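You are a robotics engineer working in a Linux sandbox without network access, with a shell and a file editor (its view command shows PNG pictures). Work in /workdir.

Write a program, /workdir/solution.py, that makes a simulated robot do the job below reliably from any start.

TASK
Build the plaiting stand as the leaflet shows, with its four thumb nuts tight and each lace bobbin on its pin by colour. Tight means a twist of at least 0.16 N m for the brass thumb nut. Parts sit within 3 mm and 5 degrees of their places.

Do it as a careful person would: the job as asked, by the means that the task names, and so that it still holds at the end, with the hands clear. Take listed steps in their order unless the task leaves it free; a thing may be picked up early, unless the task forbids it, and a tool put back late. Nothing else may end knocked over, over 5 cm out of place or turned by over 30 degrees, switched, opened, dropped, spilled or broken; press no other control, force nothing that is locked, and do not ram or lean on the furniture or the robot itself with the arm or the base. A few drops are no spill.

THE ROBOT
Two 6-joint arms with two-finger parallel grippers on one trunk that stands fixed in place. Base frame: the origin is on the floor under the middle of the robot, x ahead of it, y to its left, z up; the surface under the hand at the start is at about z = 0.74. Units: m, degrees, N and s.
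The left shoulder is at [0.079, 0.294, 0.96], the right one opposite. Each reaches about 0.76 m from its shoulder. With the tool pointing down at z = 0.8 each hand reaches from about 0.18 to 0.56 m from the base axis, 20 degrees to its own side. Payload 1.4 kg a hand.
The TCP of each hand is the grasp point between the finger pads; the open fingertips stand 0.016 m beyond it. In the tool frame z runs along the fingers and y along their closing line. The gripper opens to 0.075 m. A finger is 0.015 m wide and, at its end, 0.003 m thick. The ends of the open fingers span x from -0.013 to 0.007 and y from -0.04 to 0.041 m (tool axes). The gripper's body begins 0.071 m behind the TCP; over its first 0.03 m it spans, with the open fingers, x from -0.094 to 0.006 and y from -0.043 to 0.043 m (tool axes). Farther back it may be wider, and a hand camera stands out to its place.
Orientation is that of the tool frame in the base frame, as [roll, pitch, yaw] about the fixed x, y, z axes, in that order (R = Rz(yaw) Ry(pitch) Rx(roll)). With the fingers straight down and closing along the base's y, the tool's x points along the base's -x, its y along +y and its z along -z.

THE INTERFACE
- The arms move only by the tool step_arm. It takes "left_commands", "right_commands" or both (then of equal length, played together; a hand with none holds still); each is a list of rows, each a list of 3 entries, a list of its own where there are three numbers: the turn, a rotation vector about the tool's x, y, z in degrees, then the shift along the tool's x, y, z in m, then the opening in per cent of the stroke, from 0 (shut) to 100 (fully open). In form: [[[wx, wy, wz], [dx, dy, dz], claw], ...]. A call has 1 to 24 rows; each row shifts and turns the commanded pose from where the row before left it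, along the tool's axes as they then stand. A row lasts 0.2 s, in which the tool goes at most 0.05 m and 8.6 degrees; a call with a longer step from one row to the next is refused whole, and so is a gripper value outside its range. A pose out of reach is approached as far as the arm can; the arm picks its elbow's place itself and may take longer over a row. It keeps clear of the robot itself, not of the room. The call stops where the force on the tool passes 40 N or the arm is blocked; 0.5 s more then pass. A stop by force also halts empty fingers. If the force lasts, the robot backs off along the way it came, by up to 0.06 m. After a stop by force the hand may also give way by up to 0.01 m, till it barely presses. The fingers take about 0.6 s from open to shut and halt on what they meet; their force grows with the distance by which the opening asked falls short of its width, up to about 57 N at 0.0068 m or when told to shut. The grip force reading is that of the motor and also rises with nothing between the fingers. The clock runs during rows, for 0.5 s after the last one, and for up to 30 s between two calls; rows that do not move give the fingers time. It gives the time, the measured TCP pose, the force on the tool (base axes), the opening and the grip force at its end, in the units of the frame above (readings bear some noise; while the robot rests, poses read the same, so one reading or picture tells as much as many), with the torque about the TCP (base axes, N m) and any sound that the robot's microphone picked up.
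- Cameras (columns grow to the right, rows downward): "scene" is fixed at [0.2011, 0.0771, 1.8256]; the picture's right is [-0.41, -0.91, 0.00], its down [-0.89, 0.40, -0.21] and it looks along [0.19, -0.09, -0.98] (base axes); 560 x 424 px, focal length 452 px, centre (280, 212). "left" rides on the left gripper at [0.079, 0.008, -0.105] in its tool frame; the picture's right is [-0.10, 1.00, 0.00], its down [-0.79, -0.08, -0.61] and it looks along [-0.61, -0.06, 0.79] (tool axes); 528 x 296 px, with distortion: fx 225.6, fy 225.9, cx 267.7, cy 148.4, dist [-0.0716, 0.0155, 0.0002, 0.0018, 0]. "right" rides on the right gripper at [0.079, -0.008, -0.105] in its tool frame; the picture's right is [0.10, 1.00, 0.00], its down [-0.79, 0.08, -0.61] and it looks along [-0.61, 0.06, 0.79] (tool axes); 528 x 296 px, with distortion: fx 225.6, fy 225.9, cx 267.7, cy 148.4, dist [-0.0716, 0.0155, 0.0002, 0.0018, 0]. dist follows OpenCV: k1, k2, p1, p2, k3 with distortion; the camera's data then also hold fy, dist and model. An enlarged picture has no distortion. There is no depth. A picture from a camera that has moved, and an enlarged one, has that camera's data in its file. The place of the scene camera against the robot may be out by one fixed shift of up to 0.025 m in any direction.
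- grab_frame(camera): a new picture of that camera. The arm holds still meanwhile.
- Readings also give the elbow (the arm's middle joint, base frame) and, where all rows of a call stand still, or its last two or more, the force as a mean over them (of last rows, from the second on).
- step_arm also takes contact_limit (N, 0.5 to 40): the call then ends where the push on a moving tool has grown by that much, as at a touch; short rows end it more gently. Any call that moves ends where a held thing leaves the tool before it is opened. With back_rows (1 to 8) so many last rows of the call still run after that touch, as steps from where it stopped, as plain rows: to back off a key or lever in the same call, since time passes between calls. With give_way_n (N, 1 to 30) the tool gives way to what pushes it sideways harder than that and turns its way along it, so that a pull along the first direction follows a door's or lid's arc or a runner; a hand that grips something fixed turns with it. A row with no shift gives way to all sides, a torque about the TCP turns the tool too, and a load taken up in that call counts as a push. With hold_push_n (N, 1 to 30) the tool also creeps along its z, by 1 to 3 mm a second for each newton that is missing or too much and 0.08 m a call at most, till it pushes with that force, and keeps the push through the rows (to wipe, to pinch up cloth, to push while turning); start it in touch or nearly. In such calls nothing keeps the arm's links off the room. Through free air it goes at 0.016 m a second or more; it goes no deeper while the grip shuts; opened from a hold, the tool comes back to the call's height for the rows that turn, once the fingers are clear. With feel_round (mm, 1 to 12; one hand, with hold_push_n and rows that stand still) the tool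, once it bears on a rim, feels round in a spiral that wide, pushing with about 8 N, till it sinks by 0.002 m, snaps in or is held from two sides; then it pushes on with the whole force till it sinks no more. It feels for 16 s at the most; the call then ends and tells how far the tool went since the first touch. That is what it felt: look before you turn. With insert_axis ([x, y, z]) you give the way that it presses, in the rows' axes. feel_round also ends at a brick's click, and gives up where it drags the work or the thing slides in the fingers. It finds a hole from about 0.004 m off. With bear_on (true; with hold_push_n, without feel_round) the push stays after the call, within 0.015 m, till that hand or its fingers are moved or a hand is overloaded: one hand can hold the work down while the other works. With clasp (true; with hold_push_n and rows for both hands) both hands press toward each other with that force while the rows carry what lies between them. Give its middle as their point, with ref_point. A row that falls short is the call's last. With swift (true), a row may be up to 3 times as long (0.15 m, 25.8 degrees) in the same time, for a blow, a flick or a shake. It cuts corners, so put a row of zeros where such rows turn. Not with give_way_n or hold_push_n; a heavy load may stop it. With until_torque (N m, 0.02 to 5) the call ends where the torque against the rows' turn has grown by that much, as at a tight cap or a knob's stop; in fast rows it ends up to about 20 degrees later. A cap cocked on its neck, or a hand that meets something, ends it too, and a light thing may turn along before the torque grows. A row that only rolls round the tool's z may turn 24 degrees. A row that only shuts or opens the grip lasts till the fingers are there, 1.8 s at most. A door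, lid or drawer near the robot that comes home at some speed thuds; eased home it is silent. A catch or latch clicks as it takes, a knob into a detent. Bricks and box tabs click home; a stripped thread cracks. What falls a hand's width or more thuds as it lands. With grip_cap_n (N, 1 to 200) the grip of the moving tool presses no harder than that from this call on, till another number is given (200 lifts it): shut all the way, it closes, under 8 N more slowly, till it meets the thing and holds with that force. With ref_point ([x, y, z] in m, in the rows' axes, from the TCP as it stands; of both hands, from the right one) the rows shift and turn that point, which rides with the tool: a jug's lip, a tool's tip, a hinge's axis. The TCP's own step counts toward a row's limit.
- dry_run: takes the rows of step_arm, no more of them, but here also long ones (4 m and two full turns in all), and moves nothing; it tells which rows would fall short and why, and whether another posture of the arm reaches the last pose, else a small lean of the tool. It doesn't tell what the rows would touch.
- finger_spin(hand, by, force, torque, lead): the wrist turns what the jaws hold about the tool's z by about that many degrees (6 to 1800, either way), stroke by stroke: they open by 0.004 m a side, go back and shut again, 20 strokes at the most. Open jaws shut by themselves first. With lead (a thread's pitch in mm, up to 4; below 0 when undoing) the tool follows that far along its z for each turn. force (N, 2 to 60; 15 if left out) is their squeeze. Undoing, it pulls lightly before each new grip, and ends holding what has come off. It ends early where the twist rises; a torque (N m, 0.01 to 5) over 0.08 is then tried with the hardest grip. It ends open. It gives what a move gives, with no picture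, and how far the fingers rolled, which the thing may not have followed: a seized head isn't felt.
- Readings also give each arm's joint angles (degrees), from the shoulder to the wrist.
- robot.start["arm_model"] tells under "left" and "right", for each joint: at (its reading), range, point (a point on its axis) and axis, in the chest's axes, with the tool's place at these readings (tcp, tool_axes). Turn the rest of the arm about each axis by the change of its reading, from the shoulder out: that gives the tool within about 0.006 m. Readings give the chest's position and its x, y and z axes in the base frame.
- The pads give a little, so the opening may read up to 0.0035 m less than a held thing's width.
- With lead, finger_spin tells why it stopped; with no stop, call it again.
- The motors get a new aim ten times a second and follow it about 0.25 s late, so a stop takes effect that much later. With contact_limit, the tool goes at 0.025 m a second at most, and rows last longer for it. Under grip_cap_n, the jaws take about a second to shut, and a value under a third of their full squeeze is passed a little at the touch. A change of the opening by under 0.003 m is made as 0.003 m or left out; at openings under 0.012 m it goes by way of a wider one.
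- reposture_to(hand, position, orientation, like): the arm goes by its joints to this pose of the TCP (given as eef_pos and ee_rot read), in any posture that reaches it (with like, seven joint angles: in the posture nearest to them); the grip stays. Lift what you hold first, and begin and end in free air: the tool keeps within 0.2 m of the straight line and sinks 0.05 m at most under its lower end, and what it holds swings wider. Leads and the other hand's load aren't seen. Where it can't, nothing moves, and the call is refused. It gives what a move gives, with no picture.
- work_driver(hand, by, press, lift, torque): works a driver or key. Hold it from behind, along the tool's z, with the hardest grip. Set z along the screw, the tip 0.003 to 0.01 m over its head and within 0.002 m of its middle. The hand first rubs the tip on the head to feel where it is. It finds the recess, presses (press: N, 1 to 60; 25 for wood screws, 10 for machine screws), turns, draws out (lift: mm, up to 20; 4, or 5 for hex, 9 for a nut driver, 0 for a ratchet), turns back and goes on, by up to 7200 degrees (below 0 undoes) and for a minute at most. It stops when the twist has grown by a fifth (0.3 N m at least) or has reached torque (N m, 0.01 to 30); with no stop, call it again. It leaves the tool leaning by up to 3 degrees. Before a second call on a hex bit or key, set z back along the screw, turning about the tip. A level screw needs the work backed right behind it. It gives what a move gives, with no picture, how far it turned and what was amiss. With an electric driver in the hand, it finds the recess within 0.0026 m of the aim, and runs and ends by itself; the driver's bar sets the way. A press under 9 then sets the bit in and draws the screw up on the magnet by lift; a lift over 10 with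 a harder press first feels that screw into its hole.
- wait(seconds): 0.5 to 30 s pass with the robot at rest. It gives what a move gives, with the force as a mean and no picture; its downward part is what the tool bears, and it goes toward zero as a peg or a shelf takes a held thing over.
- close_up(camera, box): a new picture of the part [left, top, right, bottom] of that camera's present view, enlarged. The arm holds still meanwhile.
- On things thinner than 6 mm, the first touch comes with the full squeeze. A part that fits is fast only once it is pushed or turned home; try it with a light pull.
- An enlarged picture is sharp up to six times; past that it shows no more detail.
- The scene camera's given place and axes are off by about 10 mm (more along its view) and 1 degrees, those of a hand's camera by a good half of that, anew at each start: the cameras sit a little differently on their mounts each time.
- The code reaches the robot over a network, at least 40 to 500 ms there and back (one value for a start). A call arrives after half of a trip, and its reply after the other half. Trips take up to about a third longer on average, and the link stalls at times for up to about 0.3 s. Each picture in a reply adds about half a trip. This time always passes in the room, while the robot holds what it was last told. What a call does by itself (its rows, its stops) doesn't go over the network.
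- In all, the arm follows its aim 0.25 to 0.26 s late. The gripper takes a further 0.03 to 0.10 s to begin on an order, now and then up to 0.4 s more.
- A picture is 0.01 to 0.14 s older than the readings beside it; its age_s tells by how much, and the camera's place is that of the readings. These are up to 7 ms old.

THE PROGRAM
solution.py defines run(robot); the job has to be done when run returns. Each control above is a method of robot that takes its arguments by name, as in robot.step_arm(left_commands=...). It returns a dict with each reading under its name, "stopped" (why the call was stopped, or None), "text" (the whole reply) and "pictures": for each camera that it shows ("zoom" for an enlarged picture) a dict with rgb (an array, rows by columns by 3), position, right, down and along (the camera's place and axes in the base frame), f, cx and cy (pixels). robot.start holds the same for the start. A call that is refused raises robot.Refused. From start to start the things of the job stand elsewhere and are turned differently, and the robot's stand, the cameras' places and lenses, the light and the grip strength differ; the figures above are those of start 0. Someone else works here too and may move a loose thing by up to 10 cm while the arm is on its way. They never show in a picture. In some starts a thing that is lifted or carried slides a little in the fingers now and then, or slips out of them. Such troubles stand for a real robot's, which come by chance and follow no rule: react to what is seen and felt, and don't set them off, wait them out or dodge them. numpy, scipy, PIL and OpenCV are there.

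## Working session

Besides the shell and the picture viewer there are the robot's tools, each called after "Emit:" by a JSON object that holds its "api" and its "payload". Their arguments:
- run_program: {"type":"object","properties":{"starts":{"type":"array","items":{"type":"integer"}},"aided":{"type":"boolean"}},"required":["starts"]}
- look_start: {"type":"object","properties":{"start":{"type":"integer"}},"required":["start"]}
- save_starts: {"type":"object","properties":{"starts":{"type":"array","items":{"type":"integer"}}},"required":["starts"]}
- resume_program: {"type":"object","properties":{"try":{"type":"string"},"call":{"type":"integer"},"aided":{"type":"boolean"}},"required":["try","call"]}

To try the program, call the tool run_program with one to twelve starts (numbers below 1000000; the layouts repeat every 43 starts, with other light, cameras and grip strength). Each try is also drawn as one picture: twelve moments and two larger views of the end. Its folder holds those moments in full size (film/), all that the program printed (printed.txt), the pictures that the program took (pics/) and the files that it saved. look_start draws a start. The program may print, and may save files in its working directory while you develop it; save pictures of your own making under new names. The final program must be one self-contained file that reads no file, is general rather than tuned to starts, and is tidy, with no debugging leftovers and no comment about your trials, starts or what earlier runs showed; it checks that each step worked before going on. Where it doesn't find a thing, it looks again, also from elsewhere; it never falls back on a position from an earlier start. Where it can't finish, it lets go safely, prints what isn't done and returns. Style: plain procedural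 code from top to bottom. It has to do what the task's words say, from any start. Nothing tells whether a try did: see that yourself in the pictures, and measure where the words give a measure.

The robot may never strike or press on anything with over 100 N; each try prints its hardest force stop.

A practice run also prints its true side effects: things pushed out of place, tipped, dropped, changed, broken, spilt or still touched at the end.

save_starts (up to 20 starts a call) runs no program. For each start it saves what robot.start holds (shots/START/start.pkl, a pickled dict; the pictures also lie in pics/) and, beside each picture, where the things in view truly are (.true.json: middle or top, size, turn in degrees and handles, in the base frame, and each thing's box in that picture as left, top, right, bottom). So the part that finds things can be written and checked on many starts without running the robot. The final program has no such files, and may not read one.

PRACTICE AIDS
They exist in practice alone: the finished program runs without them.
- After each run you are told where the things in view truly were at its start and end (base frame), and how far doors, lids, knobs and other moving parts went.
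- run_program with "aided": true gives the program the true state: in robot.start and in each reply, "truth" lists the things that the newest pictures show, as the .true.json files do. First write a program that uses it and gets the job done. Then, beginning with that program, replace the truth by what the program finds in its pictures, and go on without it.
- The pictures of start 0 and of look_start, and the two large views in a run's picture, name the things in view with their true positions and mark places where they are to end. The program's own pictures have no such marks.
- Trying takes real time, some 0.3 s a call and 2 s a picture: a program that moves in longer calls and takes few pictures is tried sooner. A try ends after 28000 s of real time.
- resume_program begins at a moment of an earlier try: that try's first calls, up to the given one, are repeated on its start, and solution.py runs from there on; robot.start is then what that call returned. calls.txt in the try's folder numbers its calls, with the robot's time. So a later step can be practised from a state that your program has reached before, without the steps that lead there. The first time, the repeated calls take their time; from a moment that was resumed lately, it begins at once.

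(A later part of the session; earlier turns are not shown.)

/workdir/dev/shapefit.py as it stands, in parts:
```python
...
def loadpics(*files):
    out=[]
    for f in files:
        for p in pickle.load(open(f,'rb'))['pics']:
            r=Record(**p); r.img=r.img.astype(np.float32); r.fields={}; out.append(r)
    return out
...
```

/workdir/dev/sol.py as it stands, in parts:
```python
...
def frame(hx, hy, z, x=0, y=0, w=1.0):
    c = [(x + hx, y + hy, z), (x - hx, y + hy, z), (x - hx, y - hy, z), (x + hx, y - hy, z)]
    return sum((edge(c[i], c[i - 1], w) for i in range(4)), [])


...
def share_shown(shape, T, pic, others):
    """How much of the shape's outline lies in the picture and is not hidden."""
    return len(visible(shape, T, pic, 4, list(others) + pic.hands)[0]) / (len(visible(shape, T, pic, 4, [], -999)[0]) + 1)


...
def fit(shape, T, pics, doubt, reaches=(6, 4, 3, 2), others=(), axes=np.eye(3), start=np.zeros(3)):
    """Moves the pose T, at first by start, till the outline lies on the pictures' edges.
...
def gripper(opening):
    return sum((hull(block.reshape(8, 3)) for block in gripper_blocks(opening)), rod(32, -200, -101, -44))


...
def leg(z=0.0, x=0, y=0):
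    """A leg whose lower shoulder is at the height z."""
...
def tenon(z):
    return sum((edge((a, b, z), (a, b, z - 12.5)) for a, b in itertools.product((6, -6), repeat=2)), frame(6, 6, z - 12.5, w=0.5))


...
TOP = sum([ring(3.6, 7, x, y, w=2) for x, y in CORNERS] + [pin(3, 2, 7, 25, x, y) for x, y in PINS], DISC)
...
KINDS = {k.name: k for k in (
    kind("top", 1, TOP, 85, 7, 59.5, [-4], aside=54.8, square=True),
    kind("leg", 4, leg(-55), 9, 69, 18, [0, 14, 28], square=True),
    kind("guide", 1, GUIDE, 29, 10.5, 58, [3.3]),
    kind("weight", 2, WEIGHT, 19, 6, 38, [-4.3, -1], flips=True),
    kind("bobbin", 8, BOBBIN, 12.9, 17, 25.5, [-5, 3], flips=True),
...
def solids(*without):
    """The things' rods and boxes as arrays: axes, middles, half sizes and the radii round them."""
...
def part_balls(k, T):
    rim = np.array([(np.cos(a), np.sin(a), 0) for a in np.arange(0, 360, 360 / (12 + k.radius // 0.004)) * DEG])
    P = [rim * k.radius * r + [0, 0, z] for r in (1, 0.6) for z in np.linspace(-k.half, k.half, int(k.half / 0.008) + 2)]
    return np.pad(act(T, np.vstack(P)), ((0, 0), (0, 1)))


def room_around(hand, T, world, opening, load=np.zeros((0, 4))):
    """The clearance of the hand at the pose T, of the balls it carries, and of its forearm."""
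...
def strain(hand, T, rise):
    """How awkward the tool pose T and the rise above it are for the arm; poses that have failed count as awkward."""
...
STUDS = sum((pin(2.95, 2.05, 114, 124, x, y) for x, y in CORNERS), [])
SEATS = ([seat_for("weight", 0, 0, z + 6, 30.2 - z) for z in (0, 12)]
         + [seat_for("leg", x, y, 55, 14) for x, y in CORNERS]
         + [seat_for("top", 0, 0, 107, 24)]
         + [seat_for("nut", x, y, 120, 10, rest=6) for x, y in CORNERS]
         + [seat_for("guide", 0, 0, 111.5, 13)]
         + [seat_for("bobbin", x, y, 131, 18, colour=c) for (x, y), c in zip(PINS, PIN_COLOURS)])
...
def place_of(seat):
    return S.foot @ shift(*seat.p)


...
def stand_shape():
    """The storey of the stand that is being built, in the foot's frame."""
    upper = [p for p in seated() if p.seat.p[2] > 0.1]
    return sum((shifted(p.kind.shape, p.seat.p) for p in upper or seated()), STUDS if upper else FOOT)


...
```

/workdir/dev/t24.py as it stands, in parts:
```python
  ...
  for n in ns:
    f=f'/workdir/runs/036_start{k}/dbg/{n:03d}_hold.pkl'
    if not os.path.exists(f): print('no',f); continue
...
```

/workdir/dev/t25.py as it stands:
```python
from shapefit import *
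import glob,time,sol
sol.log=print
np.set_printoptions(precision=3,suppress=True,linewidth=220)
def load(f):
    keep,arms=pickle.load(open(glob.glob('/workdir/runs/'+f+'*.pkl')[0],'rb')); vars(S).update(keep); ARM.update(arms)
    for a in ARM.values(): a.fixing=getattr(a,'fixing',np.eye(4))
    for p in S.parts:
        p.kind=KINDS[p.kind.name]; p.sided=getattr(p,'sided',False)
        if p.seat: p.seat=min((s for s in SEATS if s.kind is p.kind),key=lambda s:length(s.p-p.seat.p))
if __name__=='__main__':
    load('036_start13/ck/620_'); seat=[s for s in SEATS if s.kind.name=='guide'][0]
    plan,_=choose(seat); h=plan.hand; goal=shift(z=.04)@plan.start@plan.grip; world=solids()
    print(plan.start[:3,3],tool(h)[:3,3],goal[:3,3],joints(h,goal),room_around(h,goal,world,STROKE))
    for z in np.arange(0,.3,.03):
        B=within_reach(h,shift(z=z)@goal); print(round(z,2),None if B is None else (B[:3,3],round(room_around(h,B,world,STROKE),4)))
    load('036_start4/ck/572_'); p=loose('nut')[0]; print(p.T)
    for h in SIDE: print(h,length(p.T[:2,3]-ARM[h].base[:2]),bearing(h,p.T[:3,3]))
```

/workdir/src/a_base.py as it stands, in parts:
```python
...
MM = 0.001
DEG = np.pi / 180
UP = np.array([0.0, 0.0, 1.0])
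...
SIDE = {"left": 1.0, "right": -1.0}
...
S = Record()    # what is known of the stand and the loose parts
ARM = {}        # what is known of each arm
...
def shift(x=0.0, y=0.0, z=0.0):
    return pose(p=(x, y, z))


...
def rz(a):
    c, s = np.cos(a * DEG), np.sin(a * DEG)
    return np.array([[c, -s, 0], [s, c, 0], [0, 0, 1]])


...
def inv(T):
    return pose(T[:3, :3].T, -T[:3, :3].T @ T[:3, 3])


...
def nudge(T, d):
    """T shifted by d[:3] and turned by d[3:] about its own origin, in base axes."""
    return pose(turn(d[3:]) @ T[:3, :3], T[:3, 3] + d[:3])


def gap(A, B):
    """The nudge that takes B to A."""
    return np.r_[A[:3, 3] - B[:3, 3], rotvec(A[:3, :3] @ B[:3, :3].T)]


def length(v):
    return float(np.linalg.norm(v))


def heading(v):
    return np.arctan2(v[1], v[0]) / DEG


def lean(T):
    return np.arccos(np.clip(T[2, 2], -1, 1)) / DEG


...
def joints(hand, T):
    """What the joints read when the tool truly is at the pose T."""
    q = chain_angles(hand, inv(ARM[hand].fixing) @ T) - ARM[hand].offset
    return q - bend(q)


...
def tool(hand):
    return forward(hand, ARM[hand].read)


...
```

```bash
cd /workdir/runs; for k in 11 19 7 0; do echo == $k; python3 ../dev/brief.py 036_start$k | grep -n -i "top\[" | cut -c1-700 | head -5; done; grep -h "^plan" 036_start*/log.txt | awk '{print $2, $7}' | sort | awk '{a[$1]=a[$1]" "int($2)} END{for(k in a) print k, a[k]}' | cut -c1-600; tail -qn1 036_start*/log.txt
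```

```text
== 11
7: top[left 10] i0.3(-4.6,-7.8,-0.0) top[left 10] i0.48(2.7,2.4,-0.8) g2.6 c60.6 HOLD0.2(0.4,-0.1,0.2,-0.0,-0.3,-0.1) |H237 a(1.2,-1.7,-10) s12.5 HOLD0.21(0.2,-0.1,0.1,-0.1,-0.1,-0.0) a(-1.0,-0.1,-6.0) HOLD0.2(0.1,-0.0,-0.1,0.0,0.1,-0.0) a(-0.9,-0.6,-7.7) s13.3 s14.4 HOLD0.21(0.2,-0.1,0.1,-0.0,0.1,-0.0) a(-2.3,-1.1,-9.2) s12.8 s12.8 HOLD0.22(0.1,0.0,-0.2,0.1,0.1,0.0) a(-2.1,1.2,-6.6) HOLD0.22(0.4,-0.0,0.1,0.0,-0.1,-0.1) a(-0.9,0.4,-9.7) s13.2 HOLD0.23(0.6,-0.0,0.0,-0.1,-0.2,0.0) a(-0.5,-0.9,-7.0) s13.3 s14.0 HOLD0.22(0.5,-0.1,0.2,-0.0,-0.2,-0.1) a(-2.0,0.2,-10) s13.0 HOLD0.24(0.4,-0.1,0.1,-0.1,-0.2,-0.1) a(-2.7,1.1,-9.8) s13.1 HOLD0.21(0.1,-0.0,0.1,-0.0,0.1,0.1) a(-1.5,1.4,-9.6) s12.9 HOLD0.
8: top[left 10] i0.31(-6.9,-5.1,-2.1) top[left 30] i0.81(-3.5,1.8,9.3) top[left 10] i0.88(-0.8,-2.1,0.2) g0.6 c60.0 |H401 a(-0.2,-0.2,-1.0) s23.9 a(0.5,-0.6,-0.9) a(-0.1,0.3,-0.8) a(1.5,-0.5,-0.9) a(-0.8,0.7,-1.0) s23.8 a(1.1,-1.5,-0.7) a(1.3,0.5,-1.2) s23.9 a(-1.8,0.9,-0.9) s24.1 a(1.3,-0.1,-1.4) s23.0 a(-3.6,3.0,-0.9) s24.0 a(-2.3,2.1,-1.5) s24.0 a(-0.3,1.8,-1.0) s24.1 |H441 a(-0.6,-0.5,-0.5) a(0.4,1.1,-6.4) s9.7 s4.3 s1.0 P0.79(-0.0,0.0,-0.1) =set_top@452/790s
== 19
8: top[left 10] i0.27(-3.4,-11,-0.1) top[left 10] i0.86(0.9,-0.6,0.1) g0.9 c59.8 |H456 a(-0.7,0.4,-3.4) s12.8 s7.1 s7.8 HOLD0.29(0.3,-0.1,0.2,0.0,-0.1,-0.0) a(4.9,-4.8,2.7) HOLD0.27(0.8,-0.1,1.0,0.1,-0.1,-0.1) a(4.0,0.6,4.8) HOLD0.26(-0.0,-0.1,0.1,-0.0,-0.1,0.0) a(1.7,1.1,5.4) HOLD0.28(-0.3,0.0,-0.1,0.1,0.0,-0.1) a(0.6,2.5,5.2) HOLD0.28(-0.2,-0.0,-0.1,0.0,-0.0,-0.1) a(-0.7,1.4,4.9) HOLD0.3(-0.3,-0.1,-0.0,0.1,0.2,-0.0) a(-0.1,-0.3,5.0) HOLD0.32(-0.3,0.0,-0.0,0.1,0.2,-0.0) a(-0.6,3.4,5.1) HOLD0.28(-0.3,-0.0,0.1,0.1,0.1,-0.1) a(-1.6,3.9,5.5) HOLD0.29(-0.4,-0.1,0.0,0.0,0.1,-0.1) a(-2.0,2.2,5.1) HOLD0.29(-0.3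,-0.0,-0.1,0.0,0.0,-0.1) a(0.2,0.6,5.2) HOLD0.29(-0.4,-0.1,-0.1,0.0,0.1,-0.1) a(-2.5,4.2,
== 7
7: top[left 30] i0.35(-1.4,-12,0.0) top[left 30] i0.82(-0.6,-0.2,1.0) g0.0 c59.8 |H249 a(3.8,-2.3,1.3) a(2.0,-1.6,1.0) a(1.4,-0.2,1.0) a(1.5,0.2,0.7) a(-0.0,0.7,1.1) a(-0.2,1.6,1.0) a(-0.9,0.0,1.0) a(-2.3,2.3,0.8) a(-2.0,2.5,0.8) a(1.3,-1.2,0.8) a(-0.4,-0.0,0.8) a(-0.9,1.4,0.8) |H281 a(-0.7,0.1,-11) s2.2 s2.0 P0.77(0.1,-0.0,-0.1) =set_top@289/509s
== 0
guide  11 23 62 62 62 62 62 62 62 62
weight  0 0 0 0 0 10 16 16 16 17 17 2 2 2 2 2 2 2 2 3 3 3 3 4 4 4 4 4 4 4 4 4 47 5 5 5 5 5 5 6 6 6 7 7 7 7
nut  0 0 0 0 0 0 0 0 0 0 0 0 0 0 0 0 0 0 0 0 0 0 0 0 0 0 0 0 0 1 1 1 1 1 1 10 10 10 10 10 10 10 10 11 11 12 12 13 13 15 15 15 15 15 15 15 15 15 16 17 17 19 2 2 2 2 2 2 2 2 2 2 2 2 21 3 3 3 3 3 3 3 4 4 4 4 4 4 4 5 5 5 5 5 5 5 5 5 5 5 6 6 6 6 6 6 6 6 6 6 6 6 7 7 7 7 7 7 8 9 9
leg  11 14 15 15 15 15 16 16 17 17 17 17 18 18 18 18 19 19 19 19 20 20 20 20 20 20 20 20 21 21 21 21 21 21 21 21 21 22 22 23 23 23 23 23 24 24 25 25 25 25 25 26 26 26 26 27 27 27 27 28 28 28 28 28 28 28 28 29 29 29 29 29 29 29 29 30 30 30 31 31 32 34 34 34 35 42 42 7 7 7 7 7 7 7 7 7 7 7 8 8 8 8 8 8
bobbin  11 12 14 14 15 16 17 17 17 17 17 17 17 18 18 19 19 19 23 23 23 23 23 23 23 23 24 35 35 35 35 36 36 36 5 5 5 5 5 5 5 5 5 5 5 5 5 5 5 5 5 5 5 5 5 5 5 5 5 5 5 5 5 5 5 5
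top  10 11 13 18 3 3 3 3 4 4 4 6 6 6 9
END cpu 67 rss ['VmHWM:\t  171212 kB\n']
END cpu 167 rss ['VmHWM:\t  172176 kB\n']
END cpu 197 rss ['VmHWM:\t  172204 kB\n']
END cpu 642 rss ['VmHWM:\t  172304 kB\n']
END cpu 585 rss ['VmHWM:\t  172032 kB\n']
END cpu 584 rss ['VmHWM:\t  172836 kB\n']
END cpu 203 rss ['VmHWM:\t  172412 kB\n']
END cpu 172 rss ['VmHWM:\t  172304 kB\n']
```

```bash
cd /workdir/runs/036_start19; grep -n "hover_top" -B14 -A16 log.txt | cut -c1-200 | head -50
```

```text
643-   seen top 0.86 0.8 0.67 [463. 292. 775.] 0 [192. 148.  96.] 1 True True
644-   [207_seen_top t=682.5]
645-   [208_search t=682.5]
646-plan top left tilt 10 cost 6.1 yaws 0 -89
647-inspect top 0.86 [ 0.9 -0.6  0.1 -0.  -0.   0.1]
648-   [209_inspect_top t=689.0]
649-      settle [ 0.9 -0.7  3.2 -0.2 -0.4 -0.1]
650-      settle [ 0.5 -0.5  1.  -0.3 -0.4 -0. ]
651-   at grip [ 0.2 -0.7  0.9 -0.2 -0.3 -0.1]
652-   closed 0.0598 56.1 [-0.1  0.2 -0.4  0.2  0.5  0.3]
653-   stand 3.0 0.91 0.02 [ 0.3  -0.09 -0.79 -0.02 -0.01 -0.11]
654-   [210_stand t=707.5]
655-   hold 0.75 0.66 [-0.56  0.08 -0.06  0.04  0.3   0.43]
656-   [211_hold t=713.5]
657:== checkpoint hover_top: call 456 t=714.8 wall=07:51:44 cpu=118
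658-   attempt 0 [-0.7  0.4 -3.4] offset [0. 0. 0.] drift [-1.7  0.2 -4.8  0.4  1.  -0.1] [1.3, -0.3, -2.1] 718.0
659-   sink [ 0.2  1.2 12.8] [0.9, 0.0, -2.0]
660-   sink [0.8 0.9 7.1] [1.2, -1.6, 0.3]
661-   sink [1.5 2.4 7.8] [1.4, -3.3, 1.1]
662-   hold 0.29 0.62 [ 0.34 -0.08  0.23  0.04 -0.07 -0.01]
663-   [212_hold t=721.3]
664-      seen [  1.5   2.4 -16.2]
665-   attempt 1 [ 4.9 -4.8  2.7] offset [ 0.  -0.3  0. ] drift [-1.5  0.8 -4.8  0.4  1.  -0.1] [0.4, -0.9, 3.2] 724.9
666-   hold 0.27 0.65 [ 0.77 -0.05  1.04  0.07 -0.08 -0.1 ]
667-   [213_hold t=724.9]
668-      seen [ 4.9 -4.8  2.7]
669-   attempt 2 [4.  0.6 4.8] offset [ 0.3 -0.6  0. ] drift [ 0.2 -0.9 -4.8  0.4  1.  -0.1] [2.0, -1.1, 4.4] 728.5
670-   hold 0.26 0.65 [-0.02 -0.08  0.09 -0.01 -0.12  0.01]
671-   [214_hold t=728.5]
672-      seen [4.  0.6 4.8]
673-   attempt 3 [1.7 1.1 5.4] offset [-0.6  1.2  0. ] drift [ 1.4 -0.5 -4.8  0.4  1.  -0.1] [2.2, -1.5, 5.1] 732.1
--
699-   [221_hold t=753.7]
700-      seen [-2.   2.2  5.1]
701-   attempt 10 [0.2 0.6 5.2] offset [-0.3  0.6  0. ] drift [ 1.3  0.  -4.8  0.4  1.  -0.1] [2.6, -1.9, 5.5] 757.3
702-   hold 0.29 0.65 [-0.36 -0.05 -0.07  0.04  0.11 -0.09]
703-   [222_hold t=757.3]
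704-      seen [0.2 0.6 5.2]
705-   attempt 11 [-2.5  4.2  5.1] offset [-2.7  4.8  0. ] drift [ 1.2 -0.1 -4.8  0.4  1.  -0.1] [1.7, -0.7, 4.7] 761.0
706-   hold 0.29 0.65 [-0.29 -0.03  0.01  0.02  0.07 -0.06]
707-   [223_hold t=761.0]
708-      seen [-2.5  4.2  5.1]
709-   stand 3.0 0.94 0.02 [ 0.41 -0.04  0.04  0.01  0.01  0.04]
710-   [224_stand t=767.4]
711-   hold 0.31 0.66 [-0.11 -0.15  0.2  -0.07 -0.24 -0.07]
712-   [225_hold t=772.1]
713:== checkpoint hover_top: call 491 t=773.7 wall=07:54:55 cpu=123
714-   attempt 0 [5.  0.3 5.4] offset [0. 0. 0.] drift [-0.4 -0.7 -0.8  0.1  0.4 -0. ] [0.8, -1.7, 5.1] 776.8
715-   hold 0.3 0.65 [-0.4  -0.07  0.03  0.05  0.03 -0.1 ]
716-   [226_hold t=776.8]
```

```bash
cd /workdir/runs/036_start19/dbg; python3 -c "
import cv2,numpy as np
ims=[cv2.imread(f) for f in ('210_stand.jpg','211_hold.jpg','212_hold.jpg','213_hold.jpg')]
cv2.imwrite('/tmp/a.png',np.vstack([np.hstack(ims[:2]),np.hstack(ims[2:])]))"
```

```text
(no output)
```

View /tmp/a.png

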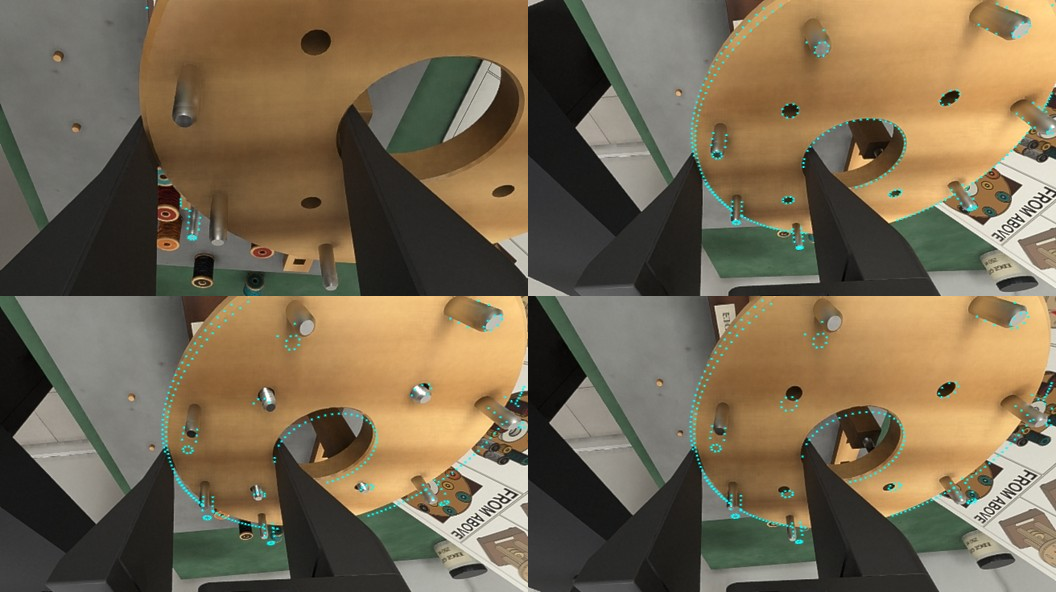

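```bash
cd /workdir/dev; cat > t27.py <<'E'
from shapefit import *
import glob,os
np.set_printoptions(precision=1,suppress=True,linewidth=220)
for k,ns in ((19,(211,212,213)),(11,None)):
  fs=[f'/workdir/runs/036_start{k}/dbg/{n:03d}_hold.pkl' for n in ns] if ns else [f for f in sorted(glob.glob(f'/workdir/runs/036_start{k}/dbg/*_hold.pkl')) if len(pickle.load(open(f,'rb'))['items'][0][0])==len(TOP)][:3]
  for f in fs:
    d=pickle.load(open(f,'rb')); pic=loadpics(f)[-1]; sh,T=d['items'][0]; tl=pic.hands[list(SIDE).index(pic.hand)][1]
    best=None,0
    for w in itertools.product((-6,0,6),repeat=3):
      for z in (0,-6):
        T0=nudge(T,np.r_[0,0,z*MM,tl[:3,:3]@w*DEG])
        best=max(best,fit(TOP,T0,[pic],[8,8,8,8,8,8],(14,10,7,5,4,3,2,2),d['others'],tl[:3,:3]),key=lambda g:g[1])
    A,s=best
    print(k,os.path.basename(f),round(s,2),'tool axes',gap(inv(tl)@A,inv(tl)@T)/np.repeat([MM,DEG],3),'base',gap(A,T)/np.repeat([MM,DEG],3),'lean',round(lean(A),1),A[:3,3]/MM,(inv(tl)@A)[:3,3]/MM)
E
python3 t27.py
```

```text
19 211_hold.pkl 0.81 tool axes [-0.2 -0.1  0.1 -0.  -0.   0.3] base [-0.1 -0.2 -0.1 -0.  -0.1 -0.3] lean 1.1 [440.1  63.  919.9] [-0.2 54.8 13.6]
19 212_hold.pkl 0.77 tool axes [ 0.9  0.2  3.8  0.6 -0.5  3.8] base [ 0.4  0.2 -3.9 -0.3 -0.2 -3.9] lean 2.9 [443.5  66.5 895.2] [ 1.2 55.  17.5]
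19 213_hold.pkl 0.82 tool axes [ 0.2  0.2  3.2  0.8 -2.1  4. ] base [ 0.3 -0.4 -3.2 -2.  -0.  -4.1] lean 3.8 [447.   59.1 913.9] [ 1.  55.  17.8]
11 096_hold.pkl 0.35 tool axes [ 1.7 -2.8 -2.9  8.2  4.1  1.9] base [-2.8  2.1  2.6  4.1  7.8 -3.2] lean 9.2 [386.3 -33.6 925.6] [-0.9 51.9 14.8]
11 097_hold.pkl 0.37 tool axes [ 1.1 -3.7 -2.6  7.3  0.3  1.4] base [-3.7  1.6  2.3  0.4  7.  -2.6] lean 6.1 [388.8 -36.6 906.7] [-1.6 51.  14.9]
11 098_hold.pkl 0.33 tool axes [-0.7 -2.4 -2.9  3.2 -5.6 -0.7] base [-2.4 -0.2  3.  -5.6  3.3  0.1] lean 6.3 [385.9 -35.9 913.1] [-3.5 52.4 14.5]
```

```bash
cd /workdir/dev; cat > t28.py <<'E'
from shapefit import *
import glob,os,collections,time
np.set_printoptions(precision=1,suppress=True,linewidth=220)
HELD_LEG=leg(-55)+[(f,ww*2,*a) for f,ww,*a in tenon(-55)+frame(9,9,-55)]
def name(sh):
    for k in KINDS.values():
        if len(sh)==len(k.shape) and repr(sh)==repr(k.shape): return k.name
    return 'leg'
stats=collections.defaultdict(list); t0=time.time()
for k in (0,2,4,6,7,11,13,19):
  fs=sorted(glob.glob(f'/workdir/runs/036_start{k}/dbg/*_hold.pkl'))
  for f in fs[::max(1,len(fs)//45)]+[x for x in fs if (k,x[-12:-9]) in ((19,'212'),(13,'096'),(13,'098'))]:
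    d=pickle.load(open(f,'rb')); pic=loadpics(f)[-1]; sh,T=d['items'][0]; tl=pic.hands[list(SIDE).index(pic.hand)][1]
    n=name(sh); sh=HELD_LEG if n=='leg' else sh
    a=tl[:3,1]*[1,1,0]; a/=length(a); axes=np.column_stack([np.cross(a,UP),a,UP])
    A,s=fit(sh,T,[pic],[1.2,.5,1.2,.5,.8,.5],(5,4,3,2,2),d['others'],axes)
    B,r=max((fit(sh,shift(z=-z*MM)@T,[pic],[2,.7,2,1,2.5,3 if n=='top' else 1],(10,7,5,4,3,2,2),d['others'],axes) for z in (4,8,12,16)),key=lambda g:g[1])
    g=gap(B,A); far=length(g[:3])>1.5*MM
    stats[n].append((s,r,far))
    if r>s+0.04 and far or s<0.5: print(k,f[-12:-9],n,round(s,2),round(r,2),np.r_[g[:3]@axes/MM,g[3:]@axes/DEG])
for n,v in stats.items():
    v=np.array(v); print(n,len(v),'local share pct',(100*np.percentile(v[:,0],[5,25,50,75])),'far-minus-local',100*np.percentile((v[:,1]-v[:,0])[v[:,2]>0],[50,75,95]) if v[:,2].any() else None)
print(time.time()-t0)
E
python3 t28.py
```

```text
2 087 leg 0.56 0.62 [  0.5  -0.1 -11.7  -0.1  -0.9  -0. ]
2 131 leg 0.77 0.84 [ -0.2  -0.1 -16.4   0.    0.    0.3]
4 091 weight 0.49 0.34 [ 1.6 -0.1 -2.7 -0.  -0.4  0. ]
4 097 leg 0.36 0.49 [ -0.1   0.5 -12.    1.    0.2  -0. ]
4 099 leg 0.37 0.49 [-0.1 -0.  -4.  -0.   0.2 -0. ]
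4 101 leg 0.33 0.53 [ -0.5   0.  -12.4   0.2   0.6   0. ]
4 103 leg 0.33 0.48 [ -0.2  -0.  -12.2  -0.1   0.2  -0. ]
4 105 leg 0.33 0.46 [ 0.8  0.  -7.2  0.3 -1.1  0.1]
4 107 leg 0.41 0.48 [-0.5  0.  -4.5 -0.1  0.7 -0. ]
4 109 leg 0.37 0.49 [  0.1  -0.  -11.9  -0.1  -0.2  -0. ]
4 111 leg 0.38 0.51 [-0.4  0.  -4.3  0.1  0.6  0. ]
4 113 leg 0.35 0.47 [ -0.7   0.  -12.6   0.    0.8   0. ]
4 115 leg 0.35 0.5 [  0.2  -0.  -11.9  -0.2  -0.4  -0. ]
4 117 leg 0.35 0.5 [  0.2  -0.1 -11.8  -0.   -0.2  -0.1]
4 119 leg 0.42 0.5 [ 0.6  0.1 -7.2  0.  -0.8 -0. ]
4 121 leg 0.4 0.52 [ 0.8  0.  -7.   0.  -0.9  0. ]
4 123 leg 0.34 0.53 [-0.6  0.  -4.7  0.3  0.3  0. ]
4 125 leg 0.4 0.49 [-0.6  0.1 -4.6 -0.1  0.8 -0. ]
4 127 leg 0.36 0.48 [ -0.4   0.1 -12.3  -0.    0.4  -0. ]
4 129 leg 0.39 0.5 [-0.4  0.  -4.3  0.   0.6  0. ]
4 131 leg 0.42 0.51 [-0.6  0.1 -4.5 -0.1  0.7 -0. ]
4 133 leg 0.35 0.53 [-0.5  0.  -4.4  0.2  0.7  0. ]
4 135 leg 0.41 0.49 [  0.1   0.  -11.8   0.2  -0.2  -0. ]
4 137 leg 0.31 0.49 [ -0.2   0.1 -12.3   0.    0.3  -0. ]
4 139 leg 0.36 0.5 [  0.2   0.  -11.8   0.1  -0.2   0. ]
4 141 leg 0.4 0.5 [-0.4  0.  -4.4 -0.   0.5 -0. ]
4 145 leg 0.34 0.59 [  0.1   0.4 -12.    0.7  -0.1  -0. ]
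4 147 leg 0.41 0.48 [-0.5  0.1 -4.5 -0.1  0.6 -0. ]
4 149 leg 0.32 0.5 [  0.8  -0.1 -11.3  -0.   -1.   -0. ]
4 151 leg 0.33 0.45 [ 0.8  0.  -7.2 -0.1 -1.   0. ]
4 153 leg 0.41 0.49 [ 0.8  0.  -7.2  0.2 -1.   0.1]
4 155 leg 0.39 0.67 [ -0.6   0.1 -12.6  -0.2   0.8  -0.1]
4 157 leg 0.33 0.48 [  0.   0. -12.   0.   0.  -0.]
4 159 leg 0.41 0.52 [-0.6  0.  -4.5  0.2  0.8  0. ]
4 161 leg 0.42 0.54 [-0.7  0.  -4.5  0.1  0.8  0. ]
4 163 leg 0.36 0.48 [ -0.    0.1 -12.    0.    0.    0. ]
4 165 leg 0.44 0.52 [  0.2   0.1 -11.6   0.2  -0.3   0. ]
4 167 leg 0.4 0.49 [ -0.5   0.1 -12.4   0.2   0.5  -0. ]
4 169 leg 0.4 0.54 [-0.6  0.  -4.5  0.2  0.8  0. ]
4 171 leg 0.38 0.46 [  0.2   0.1 -11.8   0.   -0.3   0. ]
4 173 leg 0.36 0.48 [  0.2   0.1 -11.8   0.   -0.3  -0. ]
6 073 leg 0.45 0.65 [ 0.4  0.  -3.4 -0.  -0.5  0. ]
6 131 leg 0.46 0.75 [ 0.1 -0.1 -3.7 -0.2  0.2 -0. ]
11 096 top 0.22 0.26 [ 0.5 -0.1 -3.7  0.1  0.6  0.1]
11 097 top 0.22 0.28 [ 0.5  0.  -8.1 -0.3  0.7 -0.7]
11 098 top 0.2 0.25 [-0.2  0.  -4.2  0.1 -0.9 -0.4]
11 099 top 0.21 0.29 [ 0.5  0.  -7.6 -0.1  1.2 -0.1]
11 100 top 0.23 0.29 [-0.5  0.  -4.1 -0.1 -0.7 -0. ]
11 101 top 0.23 0.27 [-0.5  0.1 -3.4  0.2  0.3  0.5]
11 102 top 0.25 0.28 [ 0.7  0.1 -3.9 -0.  -0.3 -0.3]
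11 103 top 0.24 0.29 [-0.1  0.2 -3.6  0.2  0.2 -0.9]
11 104 top 0.24 0.3 [ 0.4  0.  -6.9 -0.4  0.9 -0.1]
11 105 top 0.22 0.28 [-0.5  0.1 -3.9  0.  -0.5  0.6]
11 106 top 0.24 0.29 [ 0.1  0.1 -3.7  0.2 -0.2  0.1]
11 107 top 0.23 0.27 [-0.2  0.  -7.7 -0.2  0.2 -0.6]
11 108 top 0.25 0.28 [ 0.5  0.  -3.9  0.  -0.4 -0.3]
11 110 top 0.24 0.27 [ 0.6 -0.  -3.2  0.1  0.5  1.6]
11 111 top 0.25 0.28 [-0.5  0.2 -3.1 -0.  -0.1 -0.3]
11 112 top 0.25 0.28 [-0.3  0.1 -3.6 -0.1 -0.2  0.6]
11 113 top 0.24 0.27 [-0.3  0.2 -3.7 -0.   0.1  0.5]
11 114 top 0.24 0.28 [ 0.2  0.1 -3.5  0.1 -0.1 -0.3]
11 115 top 0.27 0.27 [ 0.8 -0.1 -3.9  0.2 -0.9 -0.2]
11 116 top 0.22 0.31 [-0.1  0.  -7.  -0.4  0.6  0.2]
11 117 top 0.26 0.29 [ 0.4 -0.  -3.7  0.3 -0.1 -0.2]
11 118 top 0.24 0.31 [ 0.6 -0.1 -4.   0.1 -0.7 -0.3]
11 119 top 0.24 0.3 [-0.2  0.3 -3.6 -0.2 -0.3 -0. ]
11 120 top 0.25 0.29 [-0.1  0.3 -3.5  0.1 -0.1  0.2]
11 121 top 0.25 0.28 [ 0.1  0.1 -3.7  0.2 -0.1 -0.1]
11 122 top 0.25 0.29 [ 0.1  0.1 -3.4  0.1 -0.1  0. ]
11 124 top 0.24 0.27 [-0.3  0.2 -3.7 -0.2 -0.5  0.6]
11 125 top 0.23 0.27 [-0.1 -0.1 -4.3  0.1  0.3 -0.5]
11 126 top 0.23 0.28 [-0.4  0.1 -3.5 -0.2  0.3  0.5]
11 127 top 0.25 0.29 [ 0.3 -0.1 -7.4  0.   1.5 -0.4]
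11 128 top 0.25 0.29 [ 0.   0.2 -3.4  0.1 -0.1  0. ]
11 129 top 0.25 0.29 [ 0.3  0.  -6.7 -0.3  1.2  0.2]
11 130 top 0.23 0.28 [ 0.5  0.1 -7.2 -0.2  0.  -0.5]
11 131 top 0.24 0.3 [-0.2  0.3 -3.5 -0.   0.3  0.5]
11 132 top 0.24 0.29 [ 0.9 -0.2 -4.1  0.1 -0.6 -0.3]
11 133 top 0.23 0.27 [ 0.3  0.  -3.7  0.2  0.1  0.1]
11 134 top 0.23 0.29 [ 0.4  0.  -3.9  0.2 -0.8 -0.1]
11 135 top 0.24 0.26 [ 0.2  0.  -3.6  0.  -0.8 -0.8]
11 136 top 0.26 0.3 [ 0.7 -0.1 -3.7  0.2 -0.  -0.3]
11 163 nut 0.46 0.27 [ -0.5  -0.  -12.7  -0.    0.    0. ]
11 165 nut 0.49 0.37 [ -0.5   0.  -12.5  -0.    0.2   0. ]
13 072 weight 0.49 0.36 [ 1.   0.2 -3.4 -0.  -0.4 -0. ]
13 096 leg 0.47 0.78 [ 0.3  0.1 -7.6 -0.1 -0.3  0. ]
13 098 leg 0.49 0.83 [ 0.3  0.1 -7.5 -0.1 -0.3 -0. ]
13 100 leg 0.57 0.82 [ 0.1 -0.  -8.  -0.   0.   0.1]
13 102 leg 0.48 0.84 [ 0.3  0.1 -7.5 -0.  -0.3  0. ]
13 104 leg 0.42 0.76 [ 0.3  0.1 -7.7 -0.  -0.4 -0. ]
13 106 leg 0.44 0.77 [ 0.2  0.1 -7.6 -0.  -0.4  0. ]
13 108 leg 0.45 0.76 [ 0.3  0.1 -7.7  0.  -0.4 -0. ]
13 110 leg 0.44 0.8 [ 0.2  0.1 -7.6 -0.  -0.4 -0. ]
13 112 leg 0.45 0.78 [ 0.2  0.1 -7.6 -0.1 -0.4 -0. ]
13 114 leg 0.57 0.76 [ -0.    0.  -11.9  -0.1   0.2   0. ]
13 116 leg 0.57 0.75 [ -0.    0.1 -11.9  -0.1   0.1   0.1]
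13 118 leg 0.57 0.79 [-0.1  0.  -4.3  0.   0.5  0. ]
13 120 leg 0.44 0.77 [ 0.2  0.1 -7.6 -0.1 -0.4 -0. ]
13 122 leg 0.58 0.91 [ 0.4 -0.  -7.6  0.  -0.2 -0. ]
13 126 leg 0.58 0.84 [  0.4  -0.1 -15.6   0.   -1.   -0.1]
13 128 leg 0.66 0.83 [  0.4  -0.1 -15.6  -0.   -1.   -0. ]
13 130 leg 0.68 0.95 [  0.1  -0.1 -16.    0.   -0.1  -0. ]
13 132 leg 0.65 0.98 [ -0.1   0.  -12.1  -0.1  -0.1   0. ]
13 134 leg 0.54 0.86 [ 0.1 -0.1 -8.   0.   0.1  0. ]
13 136 leg 0.55 0.86 [  0.1  -0.1 -15.9   0.   -0.4  -0. ]
13 138 leg 0.55 0.88 [  0.1  -0.1 -16.   -0.   -0.2   0. ]
13 140 leg 0.63 0.85 [ 0.1 -0.1 -8.  -0.   0.2  0. ]
13 142 leg 0.71 0.98 [  0.1  -0.1 -16.   -0.1  -0.    0. ]
13 144 leg 0.63 0.96 [  0.1  -0.1 -12.   -0.   -0.2  -0. ]
13 146 leg 0.56 0.85 [ 0.1 -0.1 -8.  -0.   0.2  0. ]
13 148 leg 0.46 0.77 [-0.2  0.1 -8.1 -0.1  0.3  0.1]
13 150 leg 0.54 0.78 [-0.2 -0.  -4.3  0.   0.6  0. ]
13 152 leg 0.44 0.81 [-0.1  0.1 -8.  -0.1  0.2 -0. ]
13 154 leg 0.53 0.78 [-0.1  0.  -8.2  0.   0.5  0. ]
13 156 leg 0.44 0.77 [-0.2 -0.  -7.9 -0.2  0.3 -0.1]
13 158 leg 0.52 0.78 [  0.5   0.1 -12.    0.2  -0.2   0.1]
13 160 leg 0.45 0.81 [-0.3  0.1 -7.9 -0.2  0.3 -0.1]
13 162 leg 0.51 0.77 [-0.1  0.  -8.3  0.   0.6 -0. ]
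13 164 leg 0.43 0.82 [-0.3  0.  -7.9 -0.3  0.4 -0.1]
13 166 leg 0.53 0.78 [-0.1  0.1 -8.2  0.1  0.5 -0. ]
13 168 leg 0.46 0.81 [-0.2  0.  -7.9 -0.2  0.4 -0.1]
13 170 leg 0.54 0.78 [  0.3   0.1 -11.9   0.1  -0.    0.1]
13 172 leg 0.44 0.82 [-0.1  0.1 -7.8 -0.2  0.3 -0.1]
13 205 leg 0.0 0.41 [  0.    0.  -16.   -0.1  -0.    0. ]
13 207 leg 0.0 0.0 [ 0.  0. -4.  0.  0.  0.]
13 096 leg 0.47 0.78 [ 0.3  0.1 -7.6 -0.1 -0.3  0. ]
13 098 leg 0.49 0.83 [ 0.3  0.1 -7.5 -0.1 -0.3 -0. ]
19 153 leg 0.33 0.37 [  0.8  -0.1 -15.3   0.   -0.9  -0. ]
19 157 leg 0.36 0.49 [ 0.3 -0.  -7.6 -0.  -0.5  0.1]
19 161 leg 0.37 0.44 [ 0.4 -0.  -7.7  0.  -0.5  0.1]
19 165 leg 0.42 0.48 [ 0.2 -0.  -8.   0.1 -0.4  0. ]
19 169 leg 0.34 0.52 [ -0.8   0.1 -13.    0.7   1.   -0.1]
19 173 leg 0.38 0.46 [ 0.4 -0.1 -7.5  0.  -0.5  0.1]
19 177 leg 0.38 0.5 [ 0.2 -0.  -7.6 -0.  -0.4  0. ]
19 203 leg 0.64 0.71 [ -0.2  -0.  -16.1  -0.1   0.1  -0.4]
19 212 top 0.29 0.47 [-0.2  0.1 -3.5  0.2 -0.6 -1. ]
19 214 top 0.26 0.83 [-0.6  0.3 -3.9  0.1  0.3 -3.9]
19 216 top 0.29 0.45 [-0.9  0.1 -4.6  0.5  0.1 -1.5]
19 218 top 0.32 0.81 [-0.8  0.2 -4.2  0.6  0.2 -4.3]
19 220 top 0.3 0.82 [-0.9  0.3 -4.2  0.5  0.2 -4.4]
19 222 top 0.3 0.82 [-0.8  0.3 -4.3  0.5  0.1 -4.4]
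19 225 top 0.31 0.46 [-0.5  0.1 -4.4  0.3  0.2 -1.4]
19 227 top 0.29 0.58 [-0.8 -0.  -4.6  0.7  0.3 -3.4]
19 229 top 0.3 0.45 [-0.6  0.1 -4.5  0.7  0.  -1.6]
19 231 top 0.31 0.8 [-0.9  0.3 -4.1  0.7  0.3 -4.5]
19 233 top 0.29 0.45 [-0.8  0.2 -4.2  0.7  0.4 -1.6]
19 235 top 0.3 0.46 [-1.1  0.3 -3.8  0.5  0.5 -1.4]
19 237 top 0.3 0.81 [-0.9  0.3 -4.1  0.7  0.2 -4.4]
19 212 top 0.29 0.47 [-0.2  0.1 -3.5  0.2 -0.6 -1. ]
weight 14 local share pct [49.4 53.9 78.3 86.3] far-minus-local [-14.1  -6.1  -2.1]
leg 192 local share pct [33.9 43.7 58.4 68.3] far-minus-local [ 1.9 17.6 34.3]
top 87 local share pct [22.3 24.3 29.3 78.3] far-minus-local [ 4.8 15.1 51.7]
nut 89 local share pct [65.1 78.5 81.5 84. ] far-minus-local [-43.  -37.3 -15.5]
guide 2 local share pct [77.3 79.1 81.4 83.6] far-minus-local [-32.1 -32.1 -32.1]
bobbin 7 local share pct [58.6 60.7 62.9 66.4] far-minus-local [-18.3 -16.2 -11.8]
118.49237322807312
```

```bash
cd /workdir/runs; for k in 0 2 4 6 7 11 13 19; do echo -n "$k: "; grep "hover_top" -B5 036_start$k/log.txt | grep "  stand" | awk '{printf "%s/%s ", $3,$4}'; echo; done; cat 036_start*/log.txt | grep "^   stand" | awk '{print $4}' | sort -n | awk '{a[NR]=$1} END{for(i=1;i<=20;i++) printf "%s ", a[int(NR*i*i/400)+1]; print NR}'; cat 036_start*/log.txt | grep "^   stand" | awk '{print $3}' | sort -n | awk '{a[NR]=$1} END{for(i=1;i<=20;i++) printf "%s ", a[int(NR*i*i/400)+1]; print NR}'; ls 036_start*/ck/*hover_top* | head -20
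```

```text
0: 
2: 0.79/0.28 
4: 0.75/0.01 
6: 0.77/0.47 
7: 0.89/0.08 0.85/0.09 
11: 0.72/0.12 0.78/0.12 0.81/0.12 0.84/0.12 0.87/0.13 
13: 0.8/0.13 
19: 0.91/0.02 0.94/0.02 
0.0 0.02 0.13 0.39 0.45 0.46 0.47 0.48 0.5 0.52 0.53 0.56 0.58 0.61 0.64 0.67 0.69 0.76 0.82  660
0.0 0.22 0.3 0.33 0.47 0.54 0.6 0.63 0.64 0.66 0.67 0.7 0.71 0.73 0.74 0.75 0.76 0.78 0.82  660
036_start11/ck/237_hover_top.pkl
036_start11/ck/282_hover_top.pkl
036_start11/ck/328_hover_top.pkl
036_start11/ck/401_hover_top.pkl
036_start11/ck/441_hover_top.pkl
036_start13/ck/507_hover_top.pkl
036_start19/ck/456_hover_top.pkl
036_start19/ck/491_hover_top.pkl
036_start2/ck/346_hover_top.pkl
036_start4/ck/482_hover_top.pkl
036_start6/ck/357_hover_top.pkl
036_start7/ck/249_hover_top.pkl
036_start7/ck/281_hover_top.pkl
```

```bash
cd /workdir/dev; cat > t29.py <<'E'
from t25 import *
for f in ('036_start11/ck/237_','036_start11/ck/401_','036_start13/ck/507_','036_start19/ck/456_','036_start2/ck/346_','036_start4/ck/482_','036_start6/ck/357_','036_start7/ck/249_'):
    load(f); hand=[h for h in ARM if ARM[h].part][0]; arm=ARM[hand]; goal=shift(z=.012)@tool(hand); world=solids(); opts=[]; t=time.time()
    for way,far in itertools.product(range(0,360,30),(0.07,0.1,0.13,0.16)):
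        T=shift(*rz(way)[:,0]*far)@goal
        if strain(hand,T,0.015)<np.inf and room_around(hand,T,world,arm.gap,part_balls(arm.part.kind,arm.hold))>0.01:
            view=Record(eye=T@arm.mount,img=arm.lens['rgb'],f=arm.lens['f'],c=np.array([arm.lens['cx'],arm.lens['cy']]),hands=[(gripper(round(arm.gap,3)),T)])
            sh=share_shown(stand_shape(),S.foot,view,[(TOP,T@arm.hold)]); st=share_shown(STUDS,S.foot,view,[(TOP,T@arm.hold)])
            opts.append((sh,st,way,far,np.abs(joints(hand,T)-joints(hand,goal)).sum(), length(view.eye[:3,3]-place_of(SEATS[6])[:3,3])))
    print(f,hand,'yaw',round(heading(-goal[:3,0])),'side',round(arm.hold[1,3],2),round(time.time()-t,1))
    for far in (0.07,0.1,0.13,0.16):
        print('   ',far,' | '.join('%.2f %.2f way %d dq %.0f d %.2f'%(o[0],o[1],o[2],o[4],o[5]) for o in sorted([o for o in opts if o[3]==far],reverse=True)[:3]))
E
python3 t29.py
```

```text
036_start11/ck/237_ left yaw -90 side 0.05 0.3
    0.07 0.02 0.00 way 60 dq 35 d 0.23 | 0.02 0.20 way 180 dq 52 d 0.22 | 0.00 0.00 way 210 dq 26 d 0.20
    0.1 0.04 0.20 way 60 dq 47 d 0.25 | 0.03 0.24 way 180 dq 71 d 0.23 | 0.02 0.15 way 210 dq 34 d 0.21
    0.13 0.11 0.71 way 60 dq 57 d 0.27 | 0.08 0.49 way 150 dq 100 d 0.28 | 0.04 0.00 way 180 dq 88 d 0.25
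    0.16 0.20 0.56 way 60 dq 66 d 0.29 | 0.13 0.49 way 150 dq 119 d 0.30 | 0.07 0.46 way 120 dq 109 d 0.31
036_start11/ck/401_ left yaw -1 side -0.05 0.4
    0.07 0.24 0.27 way 240 dq 39 d 0.20 | 0.08 0.00 way 210 dq 35 d 0.22 | 0.01 0.00 way 180 dq 54 d 0.24
    0.1 0.11 0.24 way 210 dq 46 d 0.24 | 0.02 0.22 way 90 dq 71 d 0.24 | 0.02 0.20 way 60 dq 35 d 0.22
    0.13 0.16 0.37 way 210 dq 56 d 0.26 | 0.06 0.44 way 120 dq 100 d 0.29 | 0.04 0.24 way 180 dq 92 d 0.28
    0.16 0.19 0.24 way 210 dq 64 d 0.28 | 0.13 0.73 way 120 dq 119 d 0.31 | 0.08 0.37 way 180 dq 109 d 0.31
036_start13/ck/507_ left yaw 0 side -0.05 0.4
    0.07 0.18 0.39 way 240 dq 29 d 0.20 | 0.05 0.00 way 210 dq 38 d 0.22 | 0.01 0.00 way 60 dq 22 d 0.21
    0.1 0.32 0.24 way 240 dq 45 d 0.22 | 0.09 0.24 way 210 dq 51 d 0.24 | 0.05 0.22 way 90 dq 61 d 0.24
    0.13 0.50 0.44 way 240 dq 63 d 0.23 | 0.14 0.56 way 210 dq 64 d 0.26 | 0.08 0.24 way 90 dq 76 d 0.27
    0.16 0.17 0.24 way 210 dq 74 d 0.28 | 0.13 0.73 way 120 dq 112 d 0.31 | 0.12 0.20 way 90 dq 91 d 0.29
036_start19/ck/456_ left yaw -89 side 0.05 0.4
    0.07 0.02 0.00 way 60 dq 22 d 0.21 | 0.00 0.00 way 240 dq 29 d 0.17 | 0.00 0.00 way 210 dq 38 d 0.19
    0.1 0.03 0.20 way 60 dq 33 d 0.23 | 0.02 0.20 way 120 dq 69 d 0.25 | 0.01 0.12 way 90 dq 58 d 0.24
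    0.13 0.10 0.73 way 60 dq 46 d 0.25 | 0.05 0.24 way 150 dq 82 d 0.27 | 0.03 0.24 way 120 dq 86 d 0.27
    0.16 0.18 0.51 way 60 dq 61 d 0.27 | 0.10 0.49 way 150 dq 98 d 0.29 | 0.05 0.24 way 90 dq 86 d 0.29
036_start2/ck/346_ left yaw -1 side 0.05 0.4
    0.07 0.24 0.24 way 90 dq 41 d 0.17 | 0.14 0.34 way 60 dq 28 d 0.15 | 0.13 0.34 way 120 dq 56 d 0.19
    0.1 0.49 0.49 way 90 dq 56 d 0.17 | 0.29 0.24 way 120 dq 76 d 0.20 | 0.24 0.24 way 60 dq 43 d 0.15
    0.13 0.61 0.73 way 90 dq 70 d 0.18 | 0.37 0.24 way 120 dq 95 d 0.22 | 0.30 0.29 way 60 dq 62 d 0.15
    0.16 0.79 0.98 way 90 dq 81 d 0.20 | 0.57 0.49 way 120 dq 114 d 0.24 | 0.18 0.49 way 150 dq 101 d 0.27
036_start4/ck/482_ left yaw -90 side 0.05 0.4
    0.07 0.01 0.00 way 60 dq 26 d 0.22 | 0.00 0.00 way 240 dq 24 d 0.17 | 0.00 0.00 way 210 dq 44 d 0.19
    0.1 0.03 0.24 way 60 dq 40 d 0.24 | 0.02 0.24 way 180 dq 76 d 0.23 | 0.02 0.24 way 150 dq 68 d 0.24
    0.13 0.08 0.34 way 150 dq 83 d 0.27 | 0.04 0.24 way 120 dq 91 d 0.28 | 0.04 0.24 way 90 dq 69 d 0.27
    0.16 0.13 0.49 way 150 dq 97 d 0.29 | 0.07 0.44 way 120 dq 108 d 0.30 | 0.06 0.32 way 90 dq 81 d 0.30
036_start6/ck/357_ left yaw -5 side -0.05 0.4
    0.07 0.39 0.29 way 270 dq 37 d 0.18 | 0.22 0.27 way 240 dq 33 d 0.20 | 0.07 0.02 way 210 dq 50 d 0.22
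    0.1 0.56 0.49 way 270 dq 56 d 0.18 | 0.43 0.24 way 240 dq 44 d 0.21 | 0.13 0.24 way 210 dq 69 d 0.24
    0.13 0.61 0.73 way 270 dq 80 d 0.19 | 0.60 0.54 way 240 dq 54 d 0.22 | 0.15 0.24 way 210 dq 87 d 0.26
    0.16 0.72 0.63 way 240 dq 62 d 0.24 | 0.17 0.24 way 210 dq 104 d 0.28 | 0.10 0.41 way 90 dq 47 d 0.29
036_start7/ck/249_ left yaw -89 side 0.05 0.3
    0.07 0.10 0.00 way 60 dq 43 d 0.22 | 0.02 0.00 way 90 dq 42 d 0.24 | 0.00 0.00 way 120 dq 63 d 0.24
    0.1 0.02 0.00 way 90 dq 55 d 0.26 | 0.00 0.00 way 240 dq 34 d 0.16 | 0.00 0.00 way 210 dq 82 d 0.19
    0.13 0.02 0.24 way 150 dq 102 d 0.28 | 0.02 0.20 way 120 dq 102 d 0.29 | 0.01 0.17 way 90 dq 66 d 0.29
    0.16 0.04 0.24 way 150 dq 118 d 0.31 | 0.03 0.24 way 120 dq 119 d 0.32 | 0.02 0.24 way 90 dq 79 d 0.32
```

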